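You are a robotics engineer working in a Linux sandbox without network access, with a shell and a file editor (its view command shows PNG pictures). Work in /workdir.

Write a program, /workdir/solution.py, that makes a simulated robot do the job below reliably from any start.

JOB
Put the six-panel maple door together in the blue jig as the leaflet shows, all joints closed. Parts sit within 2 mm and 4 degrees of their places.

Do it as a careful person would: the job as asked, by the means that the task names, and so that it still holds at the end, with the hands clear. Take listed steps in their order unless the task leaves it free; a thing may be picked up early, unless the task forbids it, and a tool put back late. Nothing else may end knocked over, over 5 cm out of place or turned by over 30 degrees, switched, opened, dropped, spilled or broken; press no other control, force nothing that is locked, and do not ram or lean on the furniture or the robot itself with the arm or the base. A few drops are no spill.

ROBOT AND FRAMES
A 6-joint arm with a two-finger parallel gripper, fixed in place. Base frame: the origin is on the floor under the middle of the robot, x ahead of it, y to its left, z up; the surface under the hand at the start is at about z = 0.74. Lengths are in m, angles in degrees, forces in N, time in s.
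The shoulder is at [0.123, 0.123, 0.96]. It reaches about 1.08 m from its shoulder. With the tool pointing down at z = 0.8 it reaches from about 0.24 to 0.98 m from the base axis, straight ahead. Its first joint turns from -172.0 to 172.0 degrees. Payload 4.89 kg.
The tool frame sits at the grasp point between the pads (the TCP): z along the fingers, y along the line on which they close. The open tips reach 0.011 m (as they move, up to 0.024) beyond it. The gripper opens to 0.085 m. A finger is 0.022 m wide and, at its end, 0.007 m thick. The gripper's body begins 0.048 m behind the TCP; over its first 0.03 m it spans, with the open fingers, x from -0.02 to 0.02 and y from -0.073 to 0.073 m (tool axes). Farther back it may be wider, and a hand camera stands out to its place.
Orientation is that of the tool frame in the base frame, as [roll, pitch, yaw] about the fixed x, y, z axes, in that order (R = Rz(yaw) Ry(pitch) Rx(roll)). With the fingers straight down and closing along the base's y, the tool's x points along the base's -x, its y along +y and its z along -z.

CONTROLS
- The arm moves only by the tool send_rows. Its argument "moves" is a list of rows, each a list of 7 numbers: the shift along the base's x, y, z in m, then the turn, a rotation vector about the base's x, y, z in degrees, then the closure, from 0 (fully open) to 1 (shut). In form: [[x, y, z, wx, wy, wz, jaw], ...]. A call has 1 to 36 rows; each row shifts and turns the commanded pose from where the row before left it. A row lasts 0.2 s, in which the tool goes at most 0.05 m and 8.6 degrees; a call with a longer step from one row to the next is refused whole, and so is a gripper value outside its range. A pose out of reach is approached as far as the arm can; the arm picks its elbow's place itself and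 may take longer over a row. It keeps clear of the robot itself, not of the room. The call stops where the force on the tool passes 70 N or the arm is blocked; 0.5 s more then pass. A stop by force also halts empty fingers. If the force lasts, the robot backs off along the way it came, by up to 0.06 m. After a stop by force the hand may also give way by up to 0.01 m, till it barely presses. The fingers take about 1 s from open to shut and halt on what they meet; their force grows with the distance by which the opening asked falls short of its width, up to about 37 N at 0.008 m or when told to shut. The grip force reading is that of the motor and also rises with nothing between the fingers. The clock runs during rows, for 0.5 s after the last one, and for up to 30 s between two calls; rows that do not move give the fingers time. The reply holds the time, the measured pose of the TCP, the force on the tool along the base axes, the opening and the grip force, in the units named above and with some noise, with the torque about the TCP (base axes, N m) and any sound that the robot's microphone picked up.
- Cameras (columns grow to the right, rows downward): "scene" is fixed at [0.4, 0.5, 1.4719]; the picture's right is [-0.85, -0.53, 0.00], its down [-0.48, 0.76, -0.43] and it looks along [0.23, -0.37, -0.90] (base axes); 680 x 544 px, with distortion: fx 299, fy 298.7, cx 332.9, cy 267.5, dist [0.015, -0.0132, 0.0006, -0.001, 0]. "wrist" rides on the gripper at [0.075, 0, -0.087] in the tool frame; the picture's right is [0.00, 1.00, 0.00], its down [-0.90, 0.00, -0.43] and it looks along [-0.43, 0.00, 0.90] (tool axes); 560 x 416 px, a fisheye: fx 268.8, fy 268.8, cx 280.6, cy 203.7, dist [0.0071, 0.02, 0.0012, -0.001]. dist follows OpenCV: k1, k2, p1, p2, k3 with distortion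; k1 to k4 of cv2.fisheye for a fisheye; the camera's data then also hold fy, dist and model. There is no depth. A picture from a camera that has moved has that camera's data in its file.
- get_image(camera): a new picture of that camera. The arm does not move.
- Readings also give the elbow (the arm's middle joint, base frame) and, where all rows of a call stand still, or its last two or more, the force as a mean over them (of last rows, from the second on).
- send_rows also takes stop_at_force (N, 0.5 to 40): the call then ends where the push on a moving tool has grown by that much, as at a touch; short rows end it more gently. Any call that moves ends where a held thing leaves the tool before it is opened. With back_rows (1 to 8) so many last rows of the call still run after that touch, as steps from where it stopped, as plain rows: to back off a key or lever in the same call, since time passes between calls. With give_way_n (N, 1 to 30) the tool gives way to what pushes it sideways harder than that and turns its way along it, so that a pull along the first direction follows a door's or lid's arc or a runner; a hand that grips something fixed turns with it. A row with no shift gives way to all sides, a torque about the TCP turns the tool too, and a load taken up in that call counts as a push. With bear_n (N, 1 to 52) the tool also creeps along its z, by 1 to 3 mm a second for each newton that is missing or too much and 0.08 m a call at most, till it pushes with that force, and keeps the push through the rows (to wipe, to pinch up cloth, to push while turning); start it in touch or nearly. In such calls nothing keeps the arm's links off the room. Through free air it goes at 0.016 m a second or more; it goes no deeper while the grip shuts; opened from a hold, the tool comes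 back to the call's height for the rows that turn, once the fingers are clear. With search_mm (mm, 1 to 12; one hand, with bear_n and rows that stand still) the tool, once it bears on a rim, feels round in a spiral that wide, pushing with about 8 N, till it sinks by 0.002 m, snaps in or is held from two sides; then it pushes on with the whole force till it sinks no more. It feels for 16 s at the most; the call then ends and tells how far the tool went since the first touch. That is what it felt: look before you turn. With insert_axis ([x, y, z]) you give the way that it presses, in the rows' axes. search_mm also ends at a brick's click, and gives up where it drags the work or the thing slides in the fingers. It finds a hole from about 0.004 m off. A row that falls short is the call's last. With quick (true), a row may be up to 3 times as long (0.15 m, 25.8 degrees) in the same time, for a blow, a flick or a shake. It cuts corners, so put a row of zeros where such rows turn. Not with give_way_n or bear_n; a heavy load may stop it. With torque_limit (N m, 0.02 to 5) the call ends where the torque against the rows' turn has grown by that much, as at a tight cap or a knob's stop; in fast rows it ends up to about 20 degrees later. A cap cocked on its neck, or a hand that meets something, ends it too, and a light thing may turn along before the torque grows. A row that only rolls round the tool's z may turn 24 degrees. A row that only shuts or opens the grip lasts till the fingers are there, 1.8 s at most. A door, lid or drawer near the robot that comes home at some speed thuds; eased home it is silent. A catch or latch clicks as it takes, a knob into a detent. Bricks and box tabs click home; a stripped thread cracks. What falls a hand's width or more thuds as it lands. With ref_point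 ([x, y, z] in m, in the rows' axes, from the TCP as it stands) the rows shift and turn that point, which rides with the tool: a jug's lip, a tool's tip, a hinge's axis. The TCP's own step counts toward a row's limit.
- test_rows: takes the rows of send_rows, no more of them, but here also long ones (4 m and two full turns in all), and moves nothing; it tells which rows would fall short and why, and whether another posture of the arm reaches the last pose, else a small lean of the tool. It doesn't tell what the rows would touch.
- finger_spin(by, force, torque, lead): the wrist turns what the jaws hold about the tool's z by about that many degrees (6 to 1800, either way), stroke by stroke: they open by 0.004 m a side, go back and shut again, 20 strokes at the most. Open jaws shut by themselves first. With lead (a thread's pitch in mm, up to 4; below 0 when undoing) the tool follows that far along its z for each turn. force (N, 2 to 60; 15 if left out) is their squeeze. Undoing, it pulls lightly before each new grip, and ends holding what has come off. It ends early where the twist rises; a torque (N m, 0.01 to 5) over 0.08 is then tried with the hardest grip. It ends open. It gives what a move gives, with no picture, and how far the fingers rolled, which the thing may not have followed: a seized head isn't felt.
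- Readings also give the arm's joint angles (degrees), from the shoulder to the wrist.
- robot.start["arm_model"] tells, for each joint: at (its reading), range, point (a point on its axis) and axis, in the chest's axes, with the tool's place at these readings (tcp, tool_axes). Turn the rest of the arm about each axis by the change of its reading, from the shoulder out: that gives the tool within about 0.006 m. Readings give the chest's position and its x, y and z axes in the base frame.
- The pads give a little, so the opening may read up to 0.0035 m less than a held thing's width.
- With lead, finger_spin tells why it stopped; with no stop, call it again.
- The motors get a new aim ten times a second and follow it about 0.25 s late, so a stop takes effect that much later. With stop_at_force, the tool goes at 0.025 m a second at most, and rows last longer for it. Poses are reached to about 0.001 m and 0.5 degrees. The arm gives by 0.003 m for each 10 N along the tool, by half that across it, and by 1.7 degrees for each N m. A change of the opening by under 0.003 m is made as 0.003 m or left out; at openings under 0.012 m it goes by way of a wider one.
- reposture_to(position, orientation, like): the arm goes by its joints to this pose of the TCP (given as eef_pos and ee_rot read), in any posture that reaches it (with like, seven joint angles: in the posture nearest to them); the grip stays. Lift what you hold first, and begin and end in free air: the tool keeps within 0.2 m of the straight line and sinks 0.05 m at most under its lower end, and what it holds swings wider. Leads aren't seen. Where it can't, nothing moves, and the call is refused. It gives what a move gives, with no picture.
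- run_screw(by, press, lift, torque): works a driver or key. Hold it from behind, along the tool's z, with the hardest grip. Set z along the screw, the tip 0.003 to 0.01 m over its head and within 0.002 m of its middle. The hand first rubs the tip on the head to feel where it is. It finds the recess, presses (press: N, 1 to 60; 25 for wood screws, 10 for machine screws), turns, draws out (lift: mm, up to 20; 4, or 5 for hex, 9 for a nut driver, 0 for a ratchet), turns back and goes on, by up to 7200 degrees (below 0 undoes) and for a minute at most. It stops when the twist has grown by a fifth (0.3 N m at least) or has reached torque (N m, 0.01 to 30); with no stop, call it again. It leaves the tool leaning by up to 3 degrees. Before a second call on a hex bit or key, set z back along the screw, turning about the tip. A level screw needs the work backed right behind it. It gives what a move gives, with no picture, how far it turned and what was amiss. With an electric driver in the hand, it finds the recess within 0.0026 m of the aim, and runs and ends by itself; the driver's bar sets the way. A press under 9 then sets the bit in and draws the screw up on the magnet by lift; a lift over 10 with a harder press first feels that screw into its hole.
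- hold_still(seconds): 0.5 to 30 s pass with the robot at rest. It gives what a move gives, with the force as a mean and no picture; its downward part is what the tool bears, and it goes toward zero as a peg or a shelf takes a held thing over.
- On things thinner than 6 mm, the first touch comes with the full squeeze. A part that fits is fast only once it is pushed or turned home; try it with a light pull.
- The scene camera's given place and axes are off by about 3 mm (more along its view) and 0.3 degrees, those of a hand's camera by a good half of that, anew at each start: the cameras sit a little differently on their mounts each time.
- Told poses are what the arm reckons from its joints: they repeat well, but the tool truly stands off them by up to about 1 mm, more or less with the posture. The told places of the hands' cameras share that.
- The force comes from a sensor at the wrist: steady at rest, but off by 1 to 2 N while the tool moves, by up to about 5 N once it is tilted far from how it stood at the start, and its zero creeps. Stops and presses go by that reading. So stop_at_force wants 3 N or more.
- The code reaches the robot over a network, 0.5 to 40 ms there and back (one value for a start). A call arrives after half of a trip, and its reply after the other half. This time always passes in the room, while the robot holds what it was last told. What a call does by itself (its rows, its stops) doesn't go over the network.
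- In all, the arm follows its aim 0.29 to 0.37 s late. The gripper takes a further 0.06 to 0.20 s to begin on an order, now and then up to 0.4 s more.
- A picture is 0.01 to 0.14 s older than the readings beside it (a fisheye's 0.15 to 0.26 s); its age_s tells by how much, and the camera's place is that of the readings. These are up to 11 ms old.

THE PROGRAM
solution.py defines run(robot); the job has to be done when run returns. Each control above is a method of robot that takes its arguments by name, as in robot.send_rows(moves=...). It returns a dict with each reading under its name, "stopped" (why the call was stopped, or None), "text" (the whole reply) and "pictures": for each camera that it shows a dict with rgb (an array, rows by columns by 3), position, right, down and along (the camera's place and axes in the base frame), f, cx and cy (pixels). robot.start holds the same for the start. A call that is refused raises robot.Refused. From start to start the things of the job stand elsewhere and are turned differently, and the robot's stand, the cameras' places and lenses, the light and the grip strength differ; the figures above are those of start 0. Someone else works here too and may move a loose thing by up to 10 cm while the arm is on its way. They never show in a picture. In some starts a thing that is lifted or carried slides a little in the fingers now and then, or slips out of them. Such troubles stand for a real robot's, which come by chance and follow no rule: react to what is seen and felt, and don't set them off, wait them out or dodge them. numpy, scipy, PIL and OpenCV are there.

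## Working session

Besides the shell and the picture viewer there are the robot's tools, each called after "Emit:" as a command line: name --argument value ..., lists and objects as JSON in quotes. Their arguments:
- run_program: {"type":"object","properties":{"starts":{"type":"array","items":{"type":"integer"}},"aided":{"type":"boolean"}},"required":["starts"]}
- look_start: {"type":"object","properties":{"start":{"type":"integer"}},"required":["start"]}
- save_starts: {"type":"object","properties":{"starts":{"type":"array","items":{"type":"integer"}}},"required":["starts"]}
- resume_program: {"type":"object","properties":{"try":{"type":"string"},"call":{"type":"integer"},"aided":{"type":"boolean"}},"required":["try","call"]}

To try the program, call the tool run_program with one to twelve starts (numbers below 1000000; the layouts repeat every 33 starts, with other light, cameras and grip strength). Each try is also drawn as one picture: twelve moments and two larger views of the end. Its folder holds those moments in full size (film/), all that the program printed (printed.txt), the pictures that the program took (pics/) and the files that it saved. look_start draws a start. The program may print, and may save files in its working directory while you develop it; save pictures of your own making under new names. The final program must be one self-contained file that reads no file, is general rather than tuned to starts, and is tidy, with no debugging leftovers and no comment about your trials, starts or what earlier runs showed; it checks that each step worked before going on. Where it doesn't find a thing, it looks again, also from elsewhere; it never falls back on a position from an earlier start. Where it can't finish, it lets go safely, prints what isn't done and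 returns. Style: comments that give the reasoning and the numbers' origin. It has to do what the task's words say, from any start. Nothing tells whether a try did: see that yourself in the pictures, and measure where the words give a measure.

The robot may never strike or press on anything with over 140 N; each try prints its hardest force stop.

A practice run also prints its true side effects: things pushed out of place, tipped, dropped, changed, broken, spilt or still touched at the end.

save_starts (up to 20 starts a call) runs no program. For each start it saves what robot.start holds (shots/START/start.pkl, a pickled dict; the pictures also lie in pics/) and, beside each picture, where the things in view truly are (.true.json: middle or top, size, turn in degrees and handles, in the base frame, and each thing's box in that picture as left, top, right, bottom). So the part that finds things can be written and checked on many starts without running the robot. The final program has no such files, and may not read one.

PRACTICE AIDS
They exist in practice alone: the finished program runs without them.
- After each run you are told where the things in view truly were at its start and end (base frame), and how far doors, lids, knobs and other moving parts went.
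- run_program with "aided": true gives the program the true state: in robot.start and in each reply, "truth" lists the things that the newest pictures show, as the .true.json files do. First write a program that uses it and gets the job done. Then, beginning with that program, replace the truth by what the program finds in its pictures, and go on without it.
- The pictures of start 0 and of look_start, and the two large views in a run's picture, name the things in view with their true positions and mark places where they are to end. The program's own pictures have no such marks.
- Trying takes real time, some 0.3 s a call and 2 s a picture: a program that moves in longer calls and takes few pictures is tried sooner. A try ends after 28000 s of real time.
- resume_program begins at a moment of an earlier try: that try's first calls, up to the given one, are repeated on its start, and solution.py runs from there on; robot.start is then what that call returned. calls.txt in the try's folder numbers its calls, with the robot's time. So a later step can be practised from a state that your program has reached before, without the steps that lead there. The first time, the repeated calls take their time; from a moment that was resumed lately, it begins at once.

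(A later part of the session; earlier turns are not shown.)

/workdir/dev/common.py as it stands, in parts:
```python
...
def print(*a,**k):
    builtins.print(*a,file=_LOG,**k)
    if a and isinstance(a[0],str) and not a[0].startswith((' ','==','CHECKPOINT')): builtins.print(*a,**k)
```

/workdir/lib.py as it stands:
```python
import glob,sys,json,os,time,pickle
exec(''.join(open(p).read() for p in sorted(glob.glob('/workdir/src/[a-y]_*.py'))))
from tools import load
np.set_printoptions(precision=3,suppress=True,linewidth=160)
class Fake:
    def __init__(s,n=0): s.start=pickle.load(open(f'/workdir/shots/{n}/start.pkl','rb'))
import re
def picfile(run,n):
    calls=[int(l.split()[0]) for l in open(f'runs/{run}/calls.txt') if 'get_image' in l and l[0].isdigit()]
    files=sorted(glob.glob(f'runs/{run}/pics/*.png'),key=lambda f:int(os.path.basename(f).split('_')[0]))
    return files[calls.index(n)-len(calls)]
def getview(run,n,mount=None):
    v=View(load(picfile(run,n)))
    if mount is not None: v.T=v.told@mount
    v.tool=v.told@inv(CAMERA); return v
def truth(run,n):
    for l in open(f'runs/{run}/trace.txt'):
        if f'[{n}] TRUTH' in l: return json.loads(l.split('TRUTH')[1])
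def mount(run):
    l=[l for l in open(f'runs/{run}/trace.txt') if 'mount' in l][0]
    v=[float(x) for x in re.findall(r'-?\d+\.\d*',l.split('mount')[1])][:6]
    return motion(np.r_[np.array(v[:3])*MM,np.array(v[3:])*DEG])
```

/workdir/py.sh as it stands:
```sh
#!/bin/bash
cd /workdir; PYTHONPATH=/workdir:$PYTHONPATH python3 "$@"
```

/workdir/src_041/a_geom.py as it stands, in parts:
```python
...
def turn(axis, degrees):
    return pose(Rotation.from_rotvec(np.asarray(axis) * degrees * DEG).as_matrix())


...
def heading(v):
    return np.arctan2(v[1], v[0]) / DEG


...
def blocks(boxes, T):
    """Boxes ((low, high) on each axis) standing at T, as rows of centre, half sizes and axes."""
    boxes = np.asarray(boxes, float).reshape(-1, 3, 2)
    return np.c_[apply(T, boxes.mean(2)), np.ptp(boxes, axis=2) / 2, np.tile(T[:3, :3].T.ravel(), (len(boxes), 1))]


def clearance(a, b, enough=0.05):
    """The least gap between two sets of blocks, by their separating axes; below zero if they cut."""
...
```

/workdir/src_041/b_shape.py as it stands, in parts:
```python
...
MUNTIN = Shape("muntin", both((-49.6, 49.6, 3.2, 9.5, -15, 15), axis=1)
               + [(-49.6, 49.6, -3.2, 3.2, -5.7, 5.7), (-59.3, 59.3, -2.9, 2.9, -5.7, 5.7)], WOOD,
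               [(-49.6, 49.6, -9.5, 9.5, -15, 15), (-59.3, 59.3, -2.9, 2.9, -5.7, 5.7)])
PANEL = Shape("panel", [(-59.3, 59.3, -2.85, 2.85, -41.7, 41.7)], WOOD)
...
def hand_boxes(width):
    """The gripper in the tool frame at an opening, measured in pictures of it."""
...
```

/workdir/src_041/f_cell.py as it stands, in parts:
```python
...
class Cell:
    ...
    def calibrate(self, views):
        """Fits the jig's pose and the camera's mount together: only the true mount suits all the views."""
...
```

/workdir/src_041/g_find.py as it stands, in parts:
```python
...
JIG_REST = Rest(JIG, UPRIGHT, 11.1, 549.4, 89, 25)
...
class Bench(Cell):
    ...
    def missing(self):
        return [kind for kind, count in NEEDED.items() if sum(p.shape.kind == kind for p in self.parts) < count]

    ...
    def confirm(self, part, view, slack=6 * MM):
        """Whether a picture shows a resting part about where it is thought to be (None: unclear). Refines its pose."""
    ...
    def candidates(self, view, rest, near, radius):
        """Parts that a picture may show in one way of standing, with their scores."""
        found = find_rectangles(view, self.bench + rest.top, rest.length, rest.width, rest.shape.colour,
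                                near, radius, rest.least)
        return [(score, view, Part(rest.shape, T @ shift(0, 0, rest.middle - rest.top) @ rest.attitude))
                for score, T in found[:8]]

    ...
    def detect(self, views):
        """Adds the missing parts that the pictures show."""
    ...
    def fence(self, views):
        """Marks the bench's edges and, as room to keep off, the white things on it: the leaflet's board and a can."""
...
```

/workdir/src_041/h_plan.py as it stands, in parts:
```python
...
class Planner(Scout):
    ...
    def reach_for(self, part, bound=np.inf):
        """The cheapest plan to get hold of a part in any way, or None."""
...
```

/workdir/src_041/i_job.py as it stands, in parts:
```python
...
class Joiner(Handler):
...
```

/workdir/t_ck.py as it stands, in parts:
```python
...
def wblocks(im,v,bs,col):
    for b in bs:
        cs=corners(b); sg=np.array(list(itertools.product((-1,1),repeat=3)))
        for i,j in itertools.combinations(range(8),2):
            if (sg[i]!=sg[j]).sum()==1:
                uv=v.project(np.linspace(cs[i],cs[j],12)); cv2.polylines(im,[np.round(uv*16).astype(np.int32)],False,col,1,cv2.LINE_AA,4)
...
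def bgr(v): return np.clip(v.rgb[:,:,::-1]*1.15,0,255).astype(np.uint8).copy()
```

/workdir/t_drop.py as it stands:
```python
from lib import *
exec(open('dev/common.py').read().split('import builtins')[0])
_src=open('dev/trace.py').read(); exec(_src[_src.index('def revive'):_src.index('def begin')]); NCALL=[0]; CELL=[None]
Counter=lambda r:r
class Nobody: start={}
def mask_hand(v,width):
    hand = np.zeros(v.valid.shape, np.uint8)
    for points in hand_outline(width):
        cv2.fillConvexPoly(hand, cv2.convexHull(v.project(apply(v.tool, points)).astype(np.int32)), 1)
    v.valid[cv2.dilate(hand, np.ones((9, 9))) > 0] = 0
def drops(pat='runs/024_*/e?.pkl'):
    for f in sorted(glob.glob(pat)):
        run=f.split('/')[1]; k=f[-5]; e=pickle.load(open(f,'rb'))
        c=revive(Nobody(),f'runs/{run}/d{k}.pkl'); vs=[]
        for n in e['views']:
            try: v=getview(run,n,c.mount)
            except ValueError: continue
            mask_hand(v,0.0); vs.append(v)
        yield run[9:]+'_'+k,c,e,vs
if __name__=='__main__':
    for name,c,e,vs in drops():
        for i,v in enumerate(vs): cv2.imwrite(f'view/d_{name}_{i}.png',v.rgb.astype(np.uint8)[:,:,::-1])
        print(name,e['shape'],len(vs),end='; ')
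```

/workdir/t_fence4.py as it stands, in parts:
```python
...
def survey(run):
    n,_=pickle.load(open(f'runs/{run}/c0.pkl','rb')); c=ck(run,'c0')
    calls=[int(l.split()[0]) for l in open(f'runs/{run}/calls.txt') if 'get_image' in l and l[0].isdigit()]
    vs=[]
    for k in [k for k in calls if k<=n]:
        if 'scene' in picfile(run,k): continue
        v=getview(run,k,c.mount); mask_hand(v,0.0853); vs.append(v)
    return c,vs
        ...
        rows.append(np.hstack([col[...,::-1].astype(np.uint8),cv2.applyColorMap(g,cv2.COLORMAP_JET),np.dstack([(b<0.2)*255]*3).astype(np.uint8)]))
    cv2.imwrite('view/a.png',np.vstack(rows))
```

Emit:
run_program --starts '[32,404,405,406,407,408,409,410,411,412,413,414]' --aided false

```text
start 32: the program ran to its end; ended at 1123 s after 625 calls; force stops 0; side effects: none; picture: runs/041_start32/film.png
truly, at the start (base frame, m): 
truly, at the end (base frame, m): maple stile middle [0.74, 0.1, 0.774], turned -90.0 degrees; maple stile middle [0.74, 0.1, 0.979], turned -90.0 degrees; end rail middle [0.74, 0.318, 0.877], turned -90.0 degrees; middle rail middle [0.74, 0.172, 0.877], turned 90.0 degrees; middle rail middle [0.74, 0.028, 0.877], turned 90.0 degrees; end rail middle [0.74, -0.118, 0.877], turned 90.0 degrees; door panel middle [0.74, 0.246, 0.924], turned -90.0 degrees; door panel middle [0.74, 0.1, 0.924], turned -90.0 degrees; door panel middle [0.74, -0.045, 0.924], turned -90.0 degrees; door panel middle [0.74, 0.245, 0.829], turned -90.0 degrees; door panel middle [0.74, 0.1, 0.829], turned -90.0 degrees; door panel middle [0.74, -0.045, 0.829], turned -90.0 degrees; maple muntin middle [0.74, 0.1, 0.876], turned 90.0 degrees; maple muntin middle [0.74, 0.245, 0.876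], turned 90.0 degrees; maple muntin middle [0.74, -0.045, 0.876], turned -90.0 degrees
the part has slipped out of the fingers; trying again
a panel has been moved; trying again
The door is together, and each part was seen to be home.

start 404: the program ran to its end; ended at 1285 s after 691 calls; force stops 0; side effects: none; picture: runs/041_start404/film.png
truly, at the start (base frame, m): 
truly, at the end (base frame, m): maple stile middle [0.69, 0.25, 0.774], turned -90.0 degrees; maple stile middle [0.69, 0.251, 0.979], turned -90.0 degrees; end rail middle [0.69, 0.468, 0.877], turned -90.0 degrees; middle rail middle [0.69, 0.323, 0.877], turned 90.0 degrees; middle rail middle [0.69, 0.178, 0.877], turned 90.0 degrees; end rail middle [0.691, 0.033, 0.877], turned 90.0 degrees; door panel middle [0.69, 0.396, 0.924], turned -90.0 degrees; door panel middle [0.69, 0.251, 0.924], turned -90.0 degrees; door panel middle [0.691, 0.106, 0.924], turned -90.0 degrees; door panel middle [0.69, 0.396, 0.829], turned -90.0 degrees; door panel middle [0.69, 0.251, 0.829], turned -90.0 degrees; door panel middle [0.691, 0.106, 0.829], turned -90.0 degrees; maple muntin middle [0.69, 0.396, 0.876], turned -90.0 degrees; maple muntin middle [0.69, 0.251, 0.876], turned 90.0 degrees; maple muntin middle [0.69, 0.106, 0.876], turned -90.0 degrees
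a rail is not where it was; trying again
the part has slipped out of the fingers; trying again
the part has slipped out of the fingers; trying again
The door is together, and each part was seen to be home.

start 405: the program ran to its end; ended at 1136 s after 621 calls; force stops 0; side effects: none; picture: runs/041_start405/film.png
truly, at the start (base frame, m): 
truly, at the end (base frame, m): maple stile middle [0.69, 0.2, 0.774], turned 90.0 degrees; maple stile middle [0.69, 0.2, 0.979], turned -90.0 degrees; end rail middle [0.689, 0.417, 0.877], turned -90.0 degrees; middle rail middle [0.69, 0.272, 0.877], turned 90.0 degrees; middle rail middle [0.69, 0.127, 0.877], turned 90.0 degrees; end rail middle [0.691, -0.018, 0.877], turned 90.0 degrees; door panel middle [0.689, 0.344, 0.924], turned -90.0 degrees; door panel middle [0.69, 0.2, 0.924], turned -90.0 degrees; door panel middle [0.69, 0.054, 0.924], turned -90.0 degrees; door panel middle [0.69, 0.344, 0.829], turned -90.0 degrees; door panel middle [0.69, 0.199, 0.829], turned -90.0 degrees; door panel middle [0.69, 0.054, 0.829], turned -90.0 degrees; maple muntin middle [0.69, 0.054, 0.876], turned -90.0 degrees; maple muntin middle [0.69, 0.345, 0.876], turned -90.0 degrees; maple muntin middle [0.69, 0.2, 0.876], turned 90.0 degrees
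the part has slipped out of the fingers; trying again
The door is together, and each part was seen to be home.

start 406: the program ran to its end; ended at 1078 s after 600 calls; force stops 0; side effects: none; picture: runs/041_start406/film.png
truly, at the start (base frame, m): maple stile middle [0.646, 0.227, 0.762], turned 84.0 degrees; maple stile middle [0.554, 0.212, 0.762], turned -96.0 degrees; end rail middle [0.525, 0.628, 0.749], turned -7.0 degrees; middle rail middle [0.61, 0.679, 0.749], turned -6.0 degrees; middle rail middle [0.685, 0.692, 0.749], turned -3.0 degrees; end rail middle [0.766, 0.707, 0.749], turned 1.0 degrees; door panel middle [0.544, -0.15, 0.79], turned -93.0 degrees; door panel middle [0.584, -0.152, 0.79], turned -93.0 degrees; door panel middle [0.624, -0.154, 0.79], turned -93.0 degrees; door panel middle [0.664, -0.156, 0.79], turned -93.0 degrees; door panel middle [0.704, -0.157, 0.79], turned -93.0 degrees; door panel middle [0.744, -0.159, 0.79], turned -93.0 degrees; maple muntin middle [0.968, -0.037, 0.755], turned -168.0 degrees; maple muntin middle [0.581, -0.311, 0.755], turned 136.0 degrees; maple muntin middle [0.811, -0.286, 0.755], turned 31.0 degrees
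truly, at the end (base frame, m): maple stile middle [0.74, 0.25, 0.774], turned 90.0 degrees; maple stile middle [0.74, 0.249, 0.979], turned -90.0 degrees; end rail middle [0.74, 0.467, 0.877], turned -90.0 degrees; middle rail middle [0.74, 0.322, 0.877], turned 90.0 degrees; middle rail middle [0.74, 0.177, 0.877], turned 90.0 degrees; end rail middle [0.74, 0.032, 0.877], turned 90.0 degrees; door panel middle [0.74, 0.395, 0.924], turned -90.0 degrees; door panel middle [0.74, 0.25, 0.924], turned -90.0 degrees; door panel middle [0.74, 0.105, 0.924], turned -90.0 degrees; door panel middle [0.74, 0.395, 0.829], turned -90.0 degrees; door panel middle [0.74, 0.25, 0.829], turned -90.0 degrees; door panel middle [0.739, 0.105, 0.829], turned -90.0 degrees; maple muntin middle [0.74, 0.105, 0.876], turned 90.0 degrees; maple muntin middle [0.74, 0.395, 0.876], turned 90.0 degrees; maple muntin middle [0.74, 0.25, 0.876], turned 90.0 degrees
the part has slipped out of the fingers; trying again
The door is together, and each part was seen to be home.

start 407: the program ran to its end; ended at 1173 s after 620 calls; force stops 0; side effects: none; picture: runs/041_start407/film.png
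truly, at the start (base frame, m): maple stile middle [0.682, 0.187, 0.762], turned -85.0 degrees; maple stile middle [0.584, 0.184, 0.762], turned -97.0 degrees; end rail middle [0.565, 0.62, 0.749], turned 2.0 degrees; middle rail middle [0.675, 0.612, 0.749], turned -3.0 degrees; middle rail middle [0.745, 0.6, 0.749], turned 1.0 degrees; end rail middle [0.823, 0.601, 0.749], turned -2.0 degrees; door panel middle [0.572, -0.224, 0.79], turned -79.0 degrees; door panel middle [0.611, -0.217, 0.79], turned -79.0 degrees; door panel middle [0.65, -0.209, 0.79], turned -79.0 degrees; door panel middle [0.69, -0.201, 0.79], turned -79.0 degrees; door panel middle [0.729, -0.193, 0.79], turned -79.0 degrees; door panel middle [0.768, -0.186, 0.79], turned -79.0 degrees; maple muntin middle [0.937, -0.152, 0.755], turned 87.0 degrees; maple muntin middle [0.71, -0.405, 0.755], turned 171.0 degrees; maple muntin middle [0.958, 0.122, 0.755], turned -83.0 degrees; panel holder middle [0.67, -0.205, 0.752], turned -79.0 degrees
truly, at the end (base frame, m): maple stile middle [0.79, 0.2, 0.774], turned -90.0 degrees; maple stile middle [0.79, 0.201, 0.979], turned -90.0 degrees; end rail middle [0.79, 0.418, 0.877], turned -90.0 degrees; middle rail middle [0.79, 0.273, 0.877], turned 90.0 degrees; middle rail middle [0.79, 0.128, 0.877], turned 90.0 degrees; end rail middle [0.79, -0.017, 0.877], turned 90.0 degrees; door panel middle [0.79, 0.346, 0.924], turned -90.0 degrees; door panel middle [0.79, 0.201, 0.924], turned -90.0 degrees; door panel middle [0.79, 0.056, 0.924], turned -90.0 degrees; door panel middle [0.79, 0.346, 0.829], turned -90.0 degrees; door panel middle [0.79, 0.2, 0.829], turned -90.0 degrees; door panel middle [0.79, 0.056, 0.829], turned -90.0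 degrees; maple muntin middle [0.79, 0.201, 0.876], turned 90.0 degrees; maple muntin middle [0.79, 0.346, 0.876], turned 90.0 degrees; maple muntin middle [0.79, 0.056, 0.876], turned 90.0 degrees
a rail is not where it was; trying again
the part has slipped out of the fingers; trying again
The door is together, and each part was seen to be home.

start 408: the program ran to its end; ended at 614 s after 209 calls; force stops 1, the hardest at 70 N; side effects: none; picture: runs/041_start408/film.png
truly, at the start (base frame, m): maple stile middle [0.62, 0.199, 0.762], turned -86.0 degrees; maple stile middle [0.536, 0.197, 0.762], turned -86.0 degrees; end rail middle [0.536, 0.601, 0.749], turned 3.0 degrees; middle rail middle [0.614, 0.614, 0.749], turned -6.0 degrees; middle rail middle [0.709, 0.601, 0.749], turned -12.0 degrees; end rail middle [0.815, 0.638, 0.749], turned -12.0 degrees; door panel middle [0.511, -0.123, 0.79], turned -105.0 degrees; door panel middle [0.549, -0.133, 0.79], turned -105.0 degrees; door panel middle [0.588, -0.143, 0.79], turned -105.0 degrees; door panel middle [0.627, -0.153, 0.79], turned -105.0 degrees; door panel middle [0.665, -0.163, 0.79], turned -105.0 degrees; door panel middle [0.704, -0.174, 0.79], turned -105.0 degrees; maple muntin middle [0.917, -0.01, 0.755], turned 164.0 degrees; maple muntin middle [0.789, -0.304, 0.755], turned 55.0 degrees; maple muntin middle [0.656, -0.267, 0.755], turned 4.0 degrees
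truly, at the end (base frame, m): maple stile middle [0.74, 0.2, 0.774], turned -90.0 degrees; maple stile middle [0.536, 0.197, 0.762], turned -86.0 degrees; door panel middle [0.511, -0.123, 0.79], turned -105.0 degrees; door panel middle [0.549, -0.133, 0.79], turned -105.0 degrees; door panel middle [0.588, -0.143, 0.79], turned -105.0 degrees; door panel middle [0.627, -0.153, 0.79], turned -105.0 degrees; door panel middle [0.665, -0.163, 0.79], turned -105.0 degrees; door panel middle [0.704, -0.162, 0.79], turned -105.0 degrees; maple muntin middle [0.917, -0.01, 0.755], turned 164.0 degrees; maple muntin middle [0.789, -0.304, 0.755], turned 55.0 degrees; maple muntin middle [0.656, -0.267, 0.755], turned 4.0 degrees; panel holder middle [0.607, -0.148, 0.752], turned -105.0 degrees; quart of sanding sealer middle [1.06, -0.36, 0.801], turned -90.0 degrees
a muntin could not be gripped; trying again
a muntin could not be gripped; trying again
a muntin could not be gripped; trying again
a muntin could not be gripped; trying again
a muntin could not be gripped; trying again
Given up: a muntin could not be gripped. Not done: right end rail, middle rail, middle rail, left end rail, lower panel, lower panel, lower panel, muntin, muntin, muntin, upper panel, upper panel, upper panel, top stile.

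start 409: the program ran to its end; ended at 1453 s after 708 calls; force stops 0; side effects: none; picture: runs/041_start409/film.png
truly, at the start (base frame, m): 
truly, at the end (base frame, m): maple stile middle [0.69, 0.25, 0.774], turned 90.0 degrees; maple stile middle [0.691, 0.25, 0.979], turned -90.0 degrees; end rail middle [0.69, 0.468, 0.877], turned -90.0 degrees; middle rail middle [0.691, 0.323, 0.877], turned 90.0 degrees; middle rail middle [0.691, 0.178, 0.877], turned 90.0 degrees; end rail middle [0.691, 0.033, 0.877], turned 90.0 degrees; door panel middle [0.691, 0.396, 0.924], turned -90.0 degrees; door panel middle [0.691, 0.251, 0.924], turned -90.0 degrees; door panel middle [0.69, 0.106, 0.924], turned -90.0 degrees; door panel middle [0.69, 0.395, 0.829], turned -90.0 degrees; door panel middle [0.69, 0.251, 0.829], turned -90.0 degrees; door panel middle [0.69, 0.106, 0.829], turned -90.0 degrees; maple muntin middle [0.69, 0.395, 0.876], turned -90.0 degrees; maple muntin middle [0.691, 0.251, 0.876], turned 90.0 degrees; maple muntin middle [0.69, 0.105, 0.876], turned -90.0 degrees
the part has slipped out of the fingers; trying again
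a muntin is not where it was; trying again
the part has slipped out of the fingers; trying again
The door is together, and each part was seen to be home.

start 410: the program ran to its end; ended at 1082 s after 606 calls; force stops 0; side effects: none; picture: runs/041_start410/film.png
truly, at the start (base frame, m): maple stile middle [0.68, 0.139, 0.762], turned 90.0 degrees; maple stile middle [0.585, 0.173, 0.762], turned -99.0 degrees; end rail middle [0.592, 0.58, 0.749], turned -3.0 degrees; middle rail middle [0.672, 0.501, 0.749], turned 1.0 degrees; middle rail middle [0.76, 0.582, 0.749], turned -1.0 degrees; end rail middle [0.858, 0.609, 0.749], turned -19.0 degrees; door panel middle [0.581, -0.222, 0.79], turned -107.0 degrees; door panel middle [0.619, -0.233, 0.79], turned -107.0 degrees; door panel middle [0.657, -0.245, 0.79], turned -107.0 degrees; door panel middle [0.696, -0.257, 0.79], turned -107.0 degrees; door panel middle [0.734, -0.269, 0.79], turned -107.0 degrees; door panel middle [0.772, -0.28, 0.79], turned -107.0 degrees; maple muntin middle [0.901, 0.102, 0.755], turned 30.0 degrees; maple muntin middle [0.726, -0.437, 0.755], turned -42.0 degrees; maple muntin middle [0.969, -0.197, 0.755], turned -104.0 degrees
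truly, at the end (base frame, m): maple stile middle [0.79, 0.15, 0.774], turned 90.0 degrees; maple stile middle [0.79, 0.15, 0.979], turned -90.0 degrees; end rail middle [0.791, 0.367, 0.877], turned -90.0 degrees; middle rail middle [0.79, 0.222, 0.877], turned 90.0 degrees; middle rail middle [0.79, 0.077, 0.877], turned 90.0 degrees; end rail middle [0.79, -0.068, 0.877], turned 90.0 degrees; door panel middle [0.791, 0.294, 0.924], turned -90.0 degrees; door panel middle [0.79, 0.15, 0.924], turned -90.0 degrees; door panel middle [0.791, 0.005, 0.924], turned -90.0 degrees; door panel middle [0.79, 0.295, 0.829], turned -90.0 degrees; door panel middle [0.79, 0.149, 0.829], turned -90.0 degrees; door panel middle [0.79, 0.005, 0.829], turned -90.0 degrees; maple muntin middle [0.79, 0.15, 0.876], turned 90.0 degrees; maple muntin middle [0.79, 0.295, 0.876], turned -90.0 degrees; maple muntin middle [0.79, 0.005, 0.876], turned -90.0 degrees
The door is together, and each part was seen to be home.

start 411: the program ran to its end; ended at 1412 s after 722 calls; force stops 0; side effects: none; picture: runs/041_start411/film.png
truly, at the start (base frame, m): maple stile middle [0.621, 0.202, 0.762], turned -95.0 degrees; maple stile middle [0.547, 0.183, 0.762], turned -89.0 degrees; end rail middle [0.534, 0.607, 0.749], turned 4.0 degrees; middle rail middle [0.62, 0.606, 0.749], turned -8.0 degrees; middle rail middle [0.697, 0.623, 0.749], turned 0.0 degrees; end rail middle [0.775, 0.627, 0.749], turned -8.0 degrees; door panel middle [0.494, -0.17, 0.79], turned -89.0 degrees; door panel middle [0.534, -0.17, 0.79], turned -89.0 degrees; door panel middle [0.574, -0.169, 0.79], turned -89.0 degrees; door panel middle [0.614, -0.169, 0.79],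 turned -89.0 degrees; door panel middle [0.654, -0.169, 0.79], turned -89.0 degrees; door panel middle [0.694, -0.168, 0.79], turned -89.0 degrees; maple muntin middle [0.704, -0.328, 0.755], turned -128.0 degrees; maple muntin middle [0.542, -0.352, 0.755], turned 129.0 degrees; maple muntin middle [0.864, -0.011, 0.755], turned 135.0 degrees; panel holder middle [0.594, -0.169, 0.752], turned -89.0 degrees
truly, at the end (base frame, m): maple stile middle [0.74, 0.2, 0.774], turned -90.0 degrees; maple stile middle [0.74, 0.2, 0.979], turned -90.0 degrees; end rail middle [0.74, 0.417, 0.877], turned -91.0 degrees; middle rail middle [0.74, 0.272, 0.877], turned 90.0 degrees; middle rail middle [0.74, 0.127, 0.877], turned 90.0 degrees; end rail middle [0.739, -0.018, 0.877], turned 90.0 degrees; door panel middle [0.74, 0.344, 0.924], turned -90.0 degrees; door panel middle [0.74, 0.199, 0.924], turned -90.0 degrees; door panel middle [0.74, 0.055, 0.924], turned -90.0 degrees; door panel middle [0.74, 0.345, 0.829], turned -90.0 degrees; door panel middle [0.74, 0.199, 0.829], turned -90.0 degrees; door panel middle [0.74, 0.054, 0.829], turned -90.0 degrees; maple muntin middle [0.74, 0.199, 0.876], turned -90.0 degrees; maple muntin middle [0.74, 0.345, 0.876], turned 90.0 degrees; maple muntin middle [0.739, 0.055, 0.876], turned -90.0 degrees
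the part has slipped out of the fingers; trying again
the part has slipped out of the fingers; trying again
The door is together, and each part was seen to be home.

start 412: the program ran to its end; ended at 1038 s after 574 calls; force stops 0; side effects: none; picture: runs/041_start412/film.png
truly, at the start (base frame, m): maple stile middle [0.669, 0.154, 0.762], turned -101.0 degrees; maple stile middle [0.568, 0.177, 0.762], turned -88.0 degrees; end rail middle [0.559, 0.597, 0.749], turned 4.0 degrees; middle rail middle [0.665, 0.58, 0.749], turned 1.0 degrees; middle rail middle [0.738, 0.569, 0.749], turned -2.0 degrees; end rail middle [0.842, 0.575, 0.749], turned 9.0 degrees; door panel middle [0.555, -0.216, 0.79], turned -88.0 degrees; door panel middle [0.595, -0.215, 0.79], turned -88.0 degrees; door panel middle [0.635, -0.213, 0.79], turned -88.0 degrees; door panel middle [0.675, -0.212, 0.79], turned -88.0 degrees; door panel middle [0.714, -0.211, 0.79], turned -88.0 degrees; door panel middle [0.754, -0.209, 0.79], turned -88.0 degrees; maple muntin middle [0.982, -0.183, 0.755], turned 86.0 degrees; maple muntin middle [0.684, -0.422, 0.755], turned 76.0 degrees; maple muntin middle [0.907, -0.375, 0.755], turned -1.0 degrees; panel holder middle [0.655, -0.213, 0.752], turned -88.0 degrees
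truly, at the end (base frame, m): maple stile middle [0.79, 0.149, 0.774], turned -90.0 degrees; maple stile middle [0.79, 0.149, 0.979], turned -90.0 degrees; end rail middle [0.789, 0.367, 0.877], turned -90.0 degrees; middle rail middle [0.79, 0.222, 0.877], turned 90.0 degrees; middle rail middle [0.79, 0.077, 0.877], turned 90.0 degrees; end rail middle [0.79, -0.068, 0.877], turned 90.0 degrees; door panel middle [0.789, 0.295, 0.924], turned -90.0 degrees; door panel middle [0.79, 0.149, 0.924], turned -90.0 degrees; door panel middle [0.79, 0.004, 0.924], turned -90.0 degrees; door panel middle [0.79, 0.295, 0.829], turned -90.0 degrees; door panel middle [0.79, 0.149, 0.829], turned -90.0 degrees; door panel middle [0.79, 0.004, 0.829], turned -90.0 degrees; maple muntin middle [0.79, 0.004, 0.876], turned 90.0 degrees; maple muntin middle [0.789, 0.294, 0.876], turned 90.0 degrees; maple muntin middle [0.79, 0.149, 0.876], turned 90.0 degrees
The door is together, and each part was seen to be home.

start 413: the program ran to its end; ended at 1078 s after 606 calls; force stops 0; side effects: none; picture: runs/041_start413/film.png
truly, at the start (base frame, m): 
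truly, at the end (base frame, m): maple stile middle [0.74, 0.149, 0.774], turned -90.0 degrees; maple stile middle [0.74, 0.149, 0.979], turned -90.0 degrees; end rail middle [0.741, 0.367, 0.877], turned -90.0 degrees; middle rail middle [0.74, 0.222, 0.877], turned 90.0 degrees; middle rail middle [0.741, 0.077, 0.877], turned 90.0 degrees; end rail middle [0.74, -0.068, 0.877], turned 90.0 degrees; door panel middle [0.741, 0.294, 0.924], turned -90.0 degrees; door panel middle [0.74, 0.149, 0.924], turned -90.0 degrees; door panel middle [0.74, 0.004, 0.924], turned -90.0 degrees; door panel middle [0.74, 0.295, 0.829], turned -90.0 degrees; door panel middle [0.74, 0.15, 0.829], turned 90.0 degrees; door panel middle [0.74, 0.005, 0.829], turned -90.0 degrees; maple muntin middle [0.74, 0.149, 0.876], turned 90.0 degrees; maple muntin middle [0.74, 0.294, 0.876], turned -90.0 degrees; maple muntin middle [0.74, 0.004, 0.876], turned -90.0 degrees
the part has slipped out of the fingers; trying again
The door is together, and each part was seen to be home.

start 414: the program ran to its end; ended at 1013 s after 554 calls; force stops 0; side effects: none; picture: runs/041_start414/film.png
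truly, at the start (base frame, m): maple stile middle [0.626, 0.164, 0.762], turned 81.0 degrees; maple stile middle [0.529, 0.145, 0.762], turned -95.0 degrees; end rail middle [0.51, 0.594, 0.749], turned -5.0 degrees; middle rail middle [0.626, 0.603, 0.749], turned 2.0 degrees; middle rail middle [0.694, 0.548, 0.749], turned 2.0 degrees; end rail middle [0.758, 0.574, 0.749], turned 0.0 degrees; door panel middle [0.542, -0.223, 0.79], turned -89.0 degrees; door panel middle [0.582, -0.223, 0.79], turned -89.0 degrees; door panel middle [0.622, -0.222, 0.79], turned -89.0 degrees; door panel middle [0.662, -0.222, 0.79], turned -89.0 degrees; door panel middle [0.702, -0.221, 0.79], turned -89.0 degrees; door panel middle [0.742, -0.221, 0.79], turned -89.0 degrees; maple muntin middle [0.574, -0.419, 0.755], turned -47.0 degrees; maple muntin middle [0.744, -0.465, 0.755], turned -28.0 degrees; maple muntin middle [0.723, -0.335, 0.755], turned 152.0 degrees
truly, at the end (base frame, m): maple stile middle [0.74, 0.15, 0.774], turned 90.0 degrees; maple stile middle [0.74, 0.15, 0.979], turned -90.0 degrees; end rail middle [0.74, 0.368, 0.877], turned -90.0 degrees; middle rail middle [0.74, 0.223, 0.877], turned 90.0 degrees; middle rail middle [0.74, 0.078, 0.877], turned 90.0 degrees; end rail middle [0.74, -0.067, 0.877], turned 90.0 degrees; door panel middle [0.74, 0.295, 0.924], turned -90.0 degrees; door panel middle [0.74, 0.15, 0.924], turned -90.0 degrees; door panel middle [0.74, 0.005, 0.924], turned -90.0 degrees; door panel middle [0.74, 0.296, 0.829], turned -90.0 degrees; door panel middle [0.74, 0.151, 0.829], turned -90.0 degrees; door panel middle [0.74, 0.006, 0.829], turned -90.0 degrees; maple muntin middle [0.74, 0.296, 0.876], turned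 -90.0 degrees; maple muntin middle [0.74, 0.005, 0.876], turned -90.0 degrees; maple muntin middle [0.74, 0.151, 0.876], turned 90.0 degrees
The door is together, and each part was seen to be home.
```

```bash
cd /workdir && ls runs/041_start408 runs/041_start408/pics | head -120 | tr '\n' ' '; echo; cut -c1-210 runs/041_start408/calls.txt | sed -n '1,6p;55,215p'
```

```text
runs/041_start408: calls.txt film film.png pics printed.txt solution.py  runs/041_start408/pics: 000_scene.json 000_scene.png 000_wrist.json 000_wrist.png 002_wrist.json 002_wrist.png 005_wrist.json 005_wrist.png 007_wrist.json 007_wrist.png 010_wrist.json 010_wrist.png 012_wrist.json 012_wrist.png 015_wrist.json 015_wrist.png 019_wrist.json 019_wrist.png 023_wrist.json 023_wrist.png 026_wrist.json 026_wrist.png 028_wrist.json 028_wrist.png 031_wrist.json 031_wrist.png 035_wrist.json 035_wrist.png 039_wrist.json 039_wrist.png 042_wrist.json 042_wrist.png 045_wrist.json 045_wrist.png 049_wrist.json 049_wrist.png 051_wrist.json 051_wrist.png 059_wrist.json 059_wrist.png 077_wrist.json 077_wrist.png 083_wrist.json 083_wrist.png 085_wrist.json 085_wrist.png 093_wrist.json 093_wrist.png 095_wrist.json 095_wrist.png 099_wrist.json 099_wrist.png 101_wrist.json 101_wrist.png 105_wrist.json 105_wrist.png 108_wrist.json 108_wrist.png 110_wrist.json 110_wrist.png 112_wrist.json 112_wrist.png 116_wrist.json 116_wrist.png 120_wrist.json 120_wrist.png 122_wrist.json 122_wrist.png 127_wrist.json 127_wrist.png 130_wrist.json 130_wrist.png 133_wrist.json 133_wrist.png 136_wrist.json 136_wrist.png 140_wrist.json 140_wrist.png 143_wrist.json 143_wrist.png 145_wrist.json 145_wrist.png 147_wrist.json 147_wrist.png 151_wrist.json 151_wrist.png 155_wrist.json 155_wrist.png 157_wrist.json 157_wrist.png 165_wrist.json 165_wrist.png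 167_wrist.json 167_wrist.png 170_wrist.json 170_wrist.png 172_wrist.json 172_wrist.png 176_wrist.json 176_wrist.png 180_wrist.json 180_wrist.png 182_wrist.json 182_wrist.png 185_wrist.json 185_wrist.png 189_wrist.json 189_wrist.png 194_wrist.json 194_wrist.png 196_wrist.json 
1 3.0 s send_rows
2 3.1 s get_image
3 5.7 s send_rows
4 5.7 s get_image
5 9.5 s send_rows
6 9.6 s get_image
55 100.3 s send_rows
56 104.3 s send_rows
57 105.5 s send_rows
58 107.4 s send_rows
59 112.4 s send_rows
60 112.5 s get_image
61 131.0 s send_rows
62 138.9 s send_rows
63 140.5 s send_rows
64 140.6 s get_image
65 141.8 s send_rows
66 141.8 s get_image
67 142.9 s send_rows
68 143.8 s send_rows
69 145.2 s send_rows
70 153.2 s send_rows
71 154.6 s send_rows
72 155.8 s send_rows
73 155.8 s get_image
74 158.2 s send_rows
75 158.3 s get_image
76 161.9 s send_rows
77 163.1 s send_rows
78 163.2 s get_image
79 166.8 s send_rows
80 166.9 s get_image
81 174.8 s send_rows
82 176.6 s send_rows
83 176.6 s get_image
84 196.7 s send_rows
85 196.8 s get_image
86 200.4 s send_rows
87 200.4 s get_image
88 204.1 s send_rows
89 204.2 s get_image
90 212.1 s send_rows
91 213.9 s send_rows
92 213.9 s get_image
93 244.7 s send_rows
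94 249.6 s send_rows
95 249.6 s get_image
96 250.8 s send_rows
97 250.9 s get_image
98 252.0 s send_rows
99 252.8 s send_rows
100 254.2 s send_rows
101 256.5 s send_rows
102 256.5 s get_image
103 258.9 s send_rows
104 258.9 s get_image
105 262.6 s send_rows
106 263.8 s send_rows
107 263.8 s get_image
108 267.5 s send_rows
109 268.7 s send_rows
110 268.8 s get_image
111 276.6 s send_rows
112 278.5 s send_rows
113 278.5 s get_image
114 300.1 s send_rows
115 300.1 s get_image
116 303.8 s send_rows
117 303.8 s get_image
118 307.5 s send_rows
119 307.5 s get_image
120 315.4 s send_rows
121 317.2 s send_rows
122 317.3 s get_image
123 348.1 s send_rows
124 353.8 s send_rows
125 353.9 s get_image
126 355.1 s send_rows
127 355.1 s get_image
128 356.3 s send_rows
129 357.1 s send_rows
130 358.5 s send_rows
131 366.6 s send_rows
132 368.0 s send_rows
133 369.2 s send_rows
134 369.2 s get_image
135 371.6 s send_rows
136 371.6 s get_image
137 375.3 s send_rows
138 376.5 s send_rows
139 376.5 s get_image
140 380.2 s send_rows
141 380.2 s get_image
142 388.1 s send_rows
143 390.0 s send_rows
144 390.0 s get_image
145 412.0 s send_rows
146 413.2 s send_rows
147 413.3 s get_image
148 416.9 s send_rows
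149 417.0 s get_image
150 420.6 s send_rows
151 421.8 s send_rows
152 421.9 s get_image
153 429.8 s send_rows
154 431.6 s send_rows
155 432.8 s send_rows
156 432.8 s get_image
157 463.6 s send_rows
158 468.5 s send_rows
159 469.7 s send_rows
160 469.8 s get_image
161 471.0 s send_rows
162 471.0 s get_image
163 472.1 s send_rows
164 472.9 s send_rows
165 474.4 s send_rows
166 476.6 s send_rows
167 477.8 s send_rows
168 477.9 s get_image
169 480.4 s send_rows
170 480.4 s get_image
171 484.1 s send_rows
172 485.3 s send_rows
173 485.3 s get_image
174 489.0 s send_rows
175 489.0 s get_image
176 496.9 s send_rows
177 498.7 s send_rows
178 498.8 s get_image
179 529.6 s send_rows
180 535.3 s send_rows
181 536.5 s send_rows
182 536.6 s get_image
183 537.8 s send_rows
184 537.9 s get_image
185 538.9 s send_rows
186 539.8 s send_rows
187 541.2 s send_rows
188 549.2 s send_rows
189 550.6 s send_rows
190 551.9 s send_rows
191 551.9 s get_image
192 554.4 s send_rows
193 554.5 s get_image
194 558.1 s send_rows
195 558.2 s get_image
196 561.8 s send_rows
197 561.9 s get_image
198 569.8 s send_rows
199 571.6 s send_rows
200 571.6 s get_image
201 602.4 s send_rows
202 607.3 s send_rows
203 607.3 s get_image
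204 608.3 s send_rows
205 608.4 s get_image
206 609.5 s send_rows
207 610.3 s send_rows
208 611.7 s send_rows
209 613.5 s send_rows
```

View /workdir/runs/041_start408/film.png

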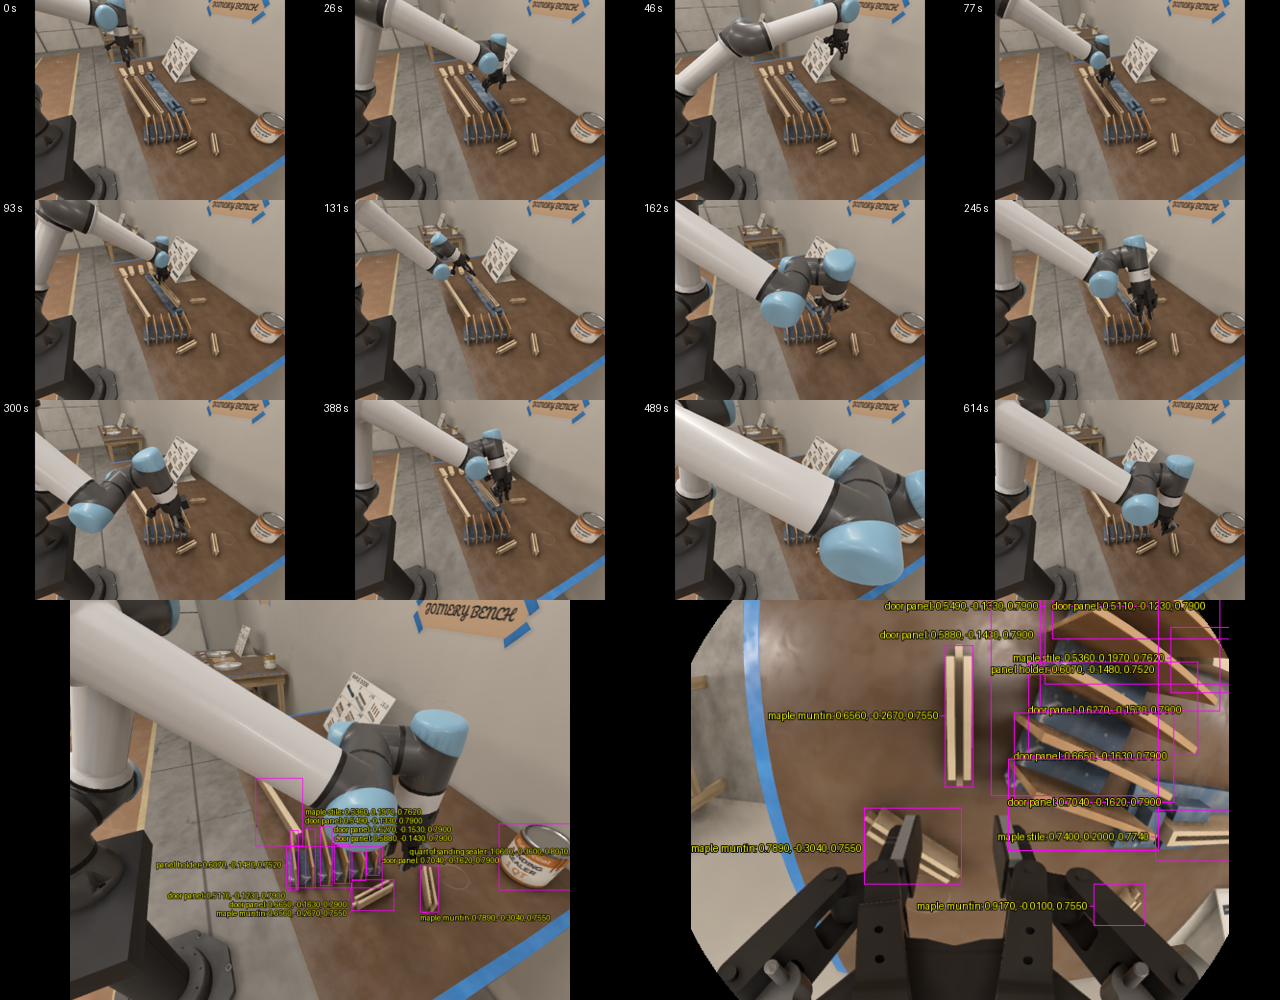

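```bash
cd /workdir && cat t_ck.py | head -40; cat > t_408.py <<'EOF'
from t_ck import *
run=sys.argv[1]
calls=[int(l.split()[0]) for l in open(f'runs/{run}/calls.txt') if 'get_image' in l and l[0].isdigit()]
print(calls[:30])
tiles=[]
for k in [int(a) for a in sys.argv[2:]]:
    v=getview(run,k); im=bgr(v); cv2.putText(im,str(k),(10,30),0,1,(0,255,255),2); tiles.append(im); print(k,v.tool[:3,3],v.tool[:3,2])
while len(tiles)%3: tiles.append(tiles[0]*0)
cv2.imwrite('view/a.png',np.vstack([np.hstack(tiles[i:i+3]) for i in range(0,len(tiles),3)]))
EOF
./py.sh t_408.py 041_start408 64 66 73 95 97 125
```

```text
from t_drop import *
from t_stray import wire,S
def ck(run,name): return revive(Nobody(),f'runs/{run}/{name}.pkl')
def door(c,T): return f"{np.round(apply(inv(c.jig.T),T[:3,3])*1e3)} up {np.round(T[2,:3],2)}"
def corners(b): return b[:3]+np.array(list(itertools.product((-1,1),repeat=3)))*b[3:6]@b[6:].reshape(3,3)
def wblocks(im,v,bs,col):
    for b in bs:
        cs=corners(b); sg=np.array(list(itertools.product((-1,1),repeat=3)))
        for i,j in itertools.combinations(range(8),2):
            if (sg[i]!=sg[j]).sum()==1:
                uv=v.project(np.linspace(cs[i],cs[j],12)); cv2.polylines(im,[np.round(uv*16).astype(np.int32)],False,col,1,cv2.LINE_AA,4)
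def lviews(run,n):
    vs,spots,tr=pickle.load(open(f'runs/{run}/v{n:03d}.pkl','rb')); out=[]
    for d,rgb in vs:
        v=object.__new__(View); v.__dict__.update(d); v.rgb=rgb.astype(np.float32); v.smooth=cv2.GaussianBlur(v.rgb,(0,0),0.6); out.append(v)
    return out,spots,tr
def bgr(v): return np.clip(v.rgb[:,:,::-1]*1.15,0,255).astype(np.uint8).copy()
[2, 4, 6, 8, 10, 12, 15, 18, 20, 22, 24, 27, 30, 33, 35, 38, 40, 46, 60, 64, 66, 73, 75, 78, 80, 83, 85, 87, 89, 92]
64 [ 0.7  -0.26  0.83] [ 0. -0. -1.]
66 [ 0.7  -0.27  0.81] [ 0.01  0.02 -1.  ]
73 [ 0.66 -0.27  0.99] [ 0.03 -0.   -1.  ]
95 [ 0.7  -0.26  0.83] [ 0. -0. -1.]
97 [ 0.7  -0.27  0.81] [ 0.01  0.02 -1.  ]
125 [ 0.7  -0.26  0.83] [-0.   -0.01 -1.  ]
```

View /workdir/view/a.png

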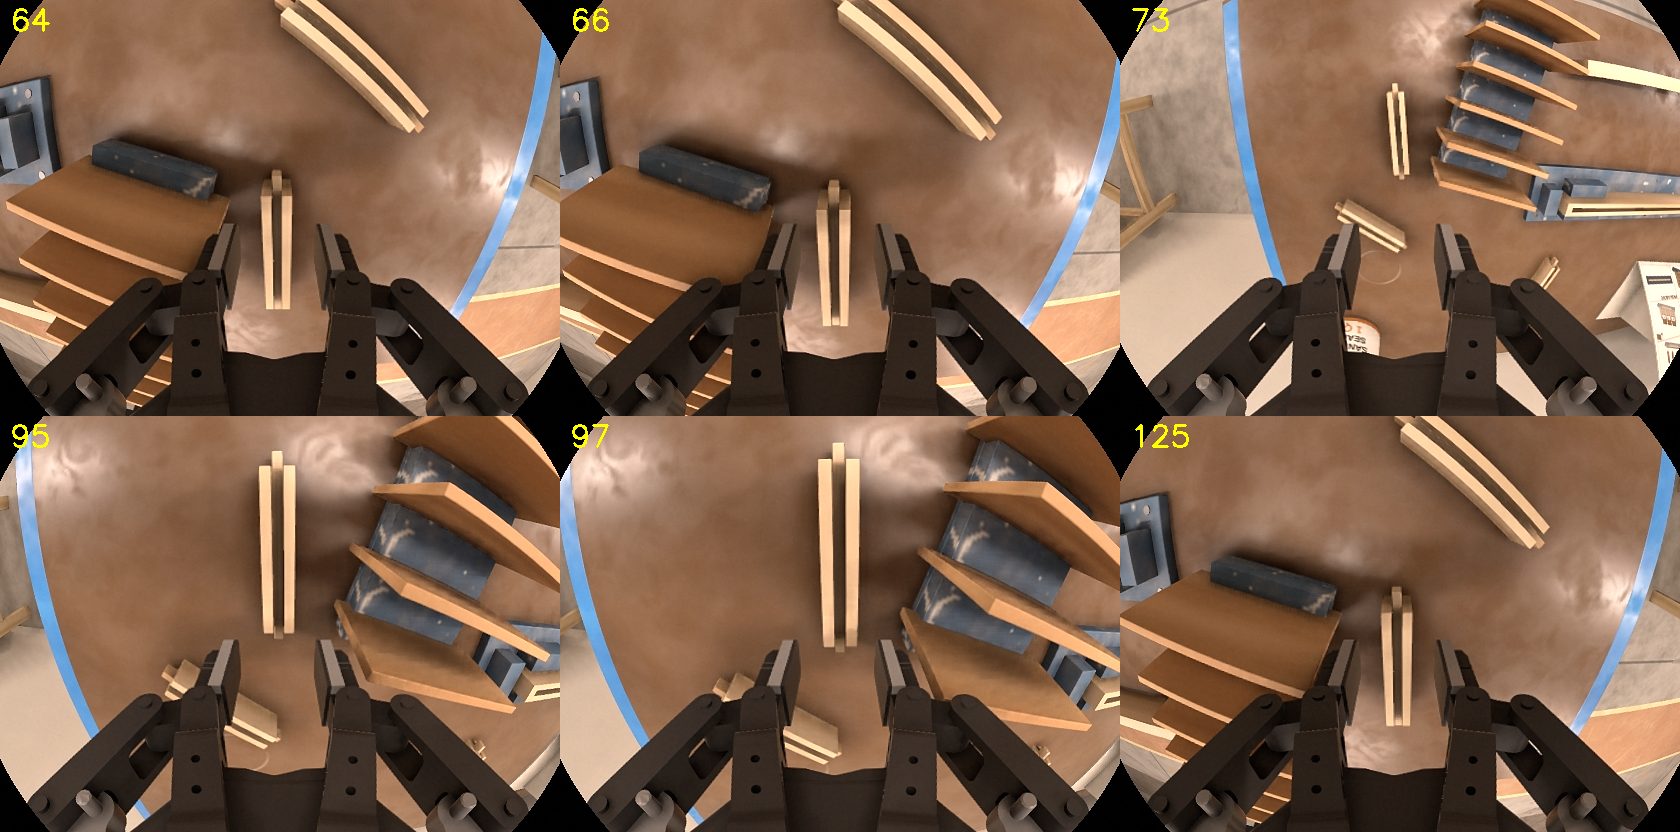

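```bash
cd /workdir && sed -n 1,60p t_drop.py; cat > t_replay.py <<'EOF'
from t_ck import *
def replay(run,n0=0):
    calls=[int(l.split()[0]) for l in open(f'runs/{run}/calls.txt') if 'get_image' in l and l[0].isdigit()]
    c=Joiner(Fake(n0))
    vs=[getview(run,k) for k in calls[:20]]
    for v in vs: mask_hand(v,0.0853)
    return c,vs,calls
if __name__=='__main__':
    c,vs,calls=replay(sys.argv[1])
    for k,v in zip(calls,vs): print(k,v.tool[:3,3],v.tool[:3,2])
EOF
./py.sh t_replay.py 041_start408; ls shots | tr '\n' ' '
```

```text
from lib import *
exec(open('dev/common.py').read().split('import builtins')[0])
_src=open('dev/trace.py').read(); exec(_src[_src.index('def revive'):_src.index('def begin')]); NCALL=[0]; CELL=[None]
Counter=lambda r:r
class Nobody: start={}
def mask_hand(v,width):
    hand = np.zeros(v.valid.shape, np.uint8)
    for points in hand_outline(width):
        cv2.fillConvexPoly(hand, cv2.convexHull(v.project(apply(v.tool, points)).astype(np.int32)), 1)
    v.valid[cv2.dilate(hand, np.ones((9, 9))) > 0] = 0
def drops(pat='runs/024_*/e?.pkl'):
    for f in sorted(glob.glob(pat)):
        run=f.split('/')[1]; k=f[-5]; e=pickle.load(open(f,'rb'))
        c=revive(Nobody(),f'runs/{run}/d{k}.pkl'); vs=[]
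        for n in e['views']:
            try: v=getview(run,n,c.mount)
            except ValueError: continue
            mask_hand(v,0.0); vs.append(v)
        yield run[9:]+'_'+k,c,e,vs
if __name__=='__main__':
    for name,c,e,vs in drops():
        for i,v in enumerate(vs): cv2.imwrite(f'view/d_{name}_{i}.png',v.rgb.astype(np.uint8)[:,:,::-1])
        print(name,e['shape'],len(vs),end='; ')
2 [ 0.65 -0.    1.07] [ 0.03 -0.   -1.  ]
4 [0.8  0.   1.07] [ 0.03 -0.   -1.  ]
6 [0.6  0.24 1.07] [ 0.03  0.01 -1.  ]
8 [0.73 0.37 0.88] [ 0.  0. -1.]
10 [0.75 0.03 0.88] [ 0.71  0.   -0.71]
12 [0.76 0.03 0.88] [-0.  0. -1.]
15 [0.74 0.03 0.88] [-0. -0. -1.]
18 [0.74 0.04 0.88] [ 0. -0. -1.]
20 [ 0.61 -0.25  1.03] [ 0.03 -0.   -1.  ]
22 [ 0.86 -0.25  1.03] [ 0.03 -0.   -1.  ]
24 [0.92 0.1  1.03] [ 0.03 -0.   -1.  ]
27 [0.58 0.2  1.03] [ 0.03 -0.   -1.  ]
30 [0.6  0.63 1.03] [ 0.04 -0.   -1.  ]
33 [0.76 0.57 1.02] [ 0.16  0.13 -0.98]
35 [0.64 0.2  0.97] [ 0.03 -0.   -1.  ]
38 [0.62 0.2  0.84] [-0. -0. -1.]
40 [0.62 0.2  0.81] [-0. -0. -1.]
46 [0.74 0.2  0.84] [ 0. -0. -1.]
60 [0.67 0.2  0.92] [ 0.64 -0.   -0.77]
64 [ 0.7  -0.26  0.83] [ 0. -0. -1.]
0 1 10 11 12 121 13 14 15 16 17 18 19 2 20 21 22 23 24 25 26 27 28 29 3 30 31 4 5 55 6 7 8 88 9 
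```

```bash
cd /workdir && cat > t_408b.py <<'EOF'
from t_replay import *
c,vs,calls=replay('041_start408')
jv=vs[2]
target=np.array([0.72,0.123,0.74])
for _,_,jig in c.candidates(jv,JIG_REST,np.array([0.74,0.2,0.74]),0.25)[:2]:
    if c.confirm(jig,jv,0): break
jig.T = jig.T @ turn(Z, 0 if jig.T[:3, 1] @ jig.T[:3, 3] < 0 else 180); c.jig=jig
c.calibrate(vs[2:8]); print('jig',c.jig.T[:3,3])
for v in vs: v.T=v.told@c.mount
tour=vs[8:14]
c.detect(tour); c.fence(tour)
for p in c.parts: print(p.shape.name,p.T[:3,3],round(heading(p.T[:3,0])))
print(c.missing())
tiles=[]
for k in (20,22,64):
    v=vs[calls.index(k)]; im=bgr(v)
    for p in c.parts: wblocks(im,v,p.blocks(),(0,0,255))
    tiles.append(im)
cv2.imwrite('view/a.png',np.hstack(tiles))
pickle.dump([(p.shape.name,p.T) for p in c.parts],open('/tmp/p408.pkl','wb'))
m=[p for p in c.parts if p.shape is MUNTIN and abs(p.T[0,3]-0.656)<0.01][0]
plan=c.reach_for(m); T=m.T@plan.grip; print(plan.cost,plan.opening,T)
hb=blocks(hand_boxes(plan.opening),T)
for p in c.parts:
    if p.shape is PANEL: print(p.T[:3,3],[round(1e3*clearance(b[None],p.blocks()),1) for b in hb])
EOF
./py.sh t_408b.py
```

```text
jig [0.74 0.2  0.74]
stile [0.54 0.2  0.76] 94
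stile [0.62 0.2  0.76] 94
middle rail [0.61 0.61 0.75] 174
middle rail [0.71 0.6  0.75] 168
middle rail [0.82 0.64 0.75] 168
middle rail [0.54 0.6  0.75] -177
panel [ 0.59 -0.14  0.79] 76
panel [ 0.63 -0.15  0.79] 75
panel [ 0.67 -0.16  0.79] 75
panel [ 0.51 -0.12  0.79] 75
panel [ 0.55 -0.13  0.79] 75
panel [ 0.7  -0.17  0.79] 75
muntin [ 0.79 -0.3   0.75] 55
muntin [ 0.66 -0.27  0.75] 4
muntin [ 0.92 -0.01  0.75] 164
[]
3.5402937630106215 0.03300000000000001 [[-0.64 -0.08  0.76  0.6 ]
 [-0.05  1.    0.06 -0.27]
 [-0.77  0.   -0.64  0.77]
 [ 0.    0.    0.    1.  ]]
[ 0.59 -0.14  0.79] [np.float64(47.3), 50.0, np.float64(40.8), 50.0, np.float64(24.8), 50.0, np.float64(6.3), 50.0, 50.0, 50.0, 50.0]
[ 0.63 -0.15  0.79] [np.float64(34.3), 50.0, np.float64(28.3), 50.0, np.float64(18.5), 50.0, np.float64(42.6), 50.0, 50.0, 50.0, 50.0]
[ 0.67 -0.16  0.79] [np.float64(31.9), 50.0, np.float64(38.7), 50.0, 50.0, 50.0, 50.0, 50.0, 50.0, 50.0, 50.0]
[ 0.51 -0.12  0.79] [50.0, 50.0, 50.0, 50.0, 50.0, 50.0, np.float64(29.7), 50.0, 50.0, 50.0, 50.0]
[ 0.55 -0.13  0.79] [50.0, 50.0, 50.0, 50.0, np.float64(38.2), 50.0, np.float64(16.5), 50.0, 50.0, 50.0, 50.0]
[ 0.7  -0.17  0.79] [50.0, 50.0, 50.0, 50.0, 50.0, 50.0, 50.0, 50.0, 50.0, 50.0, 50.0]
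```

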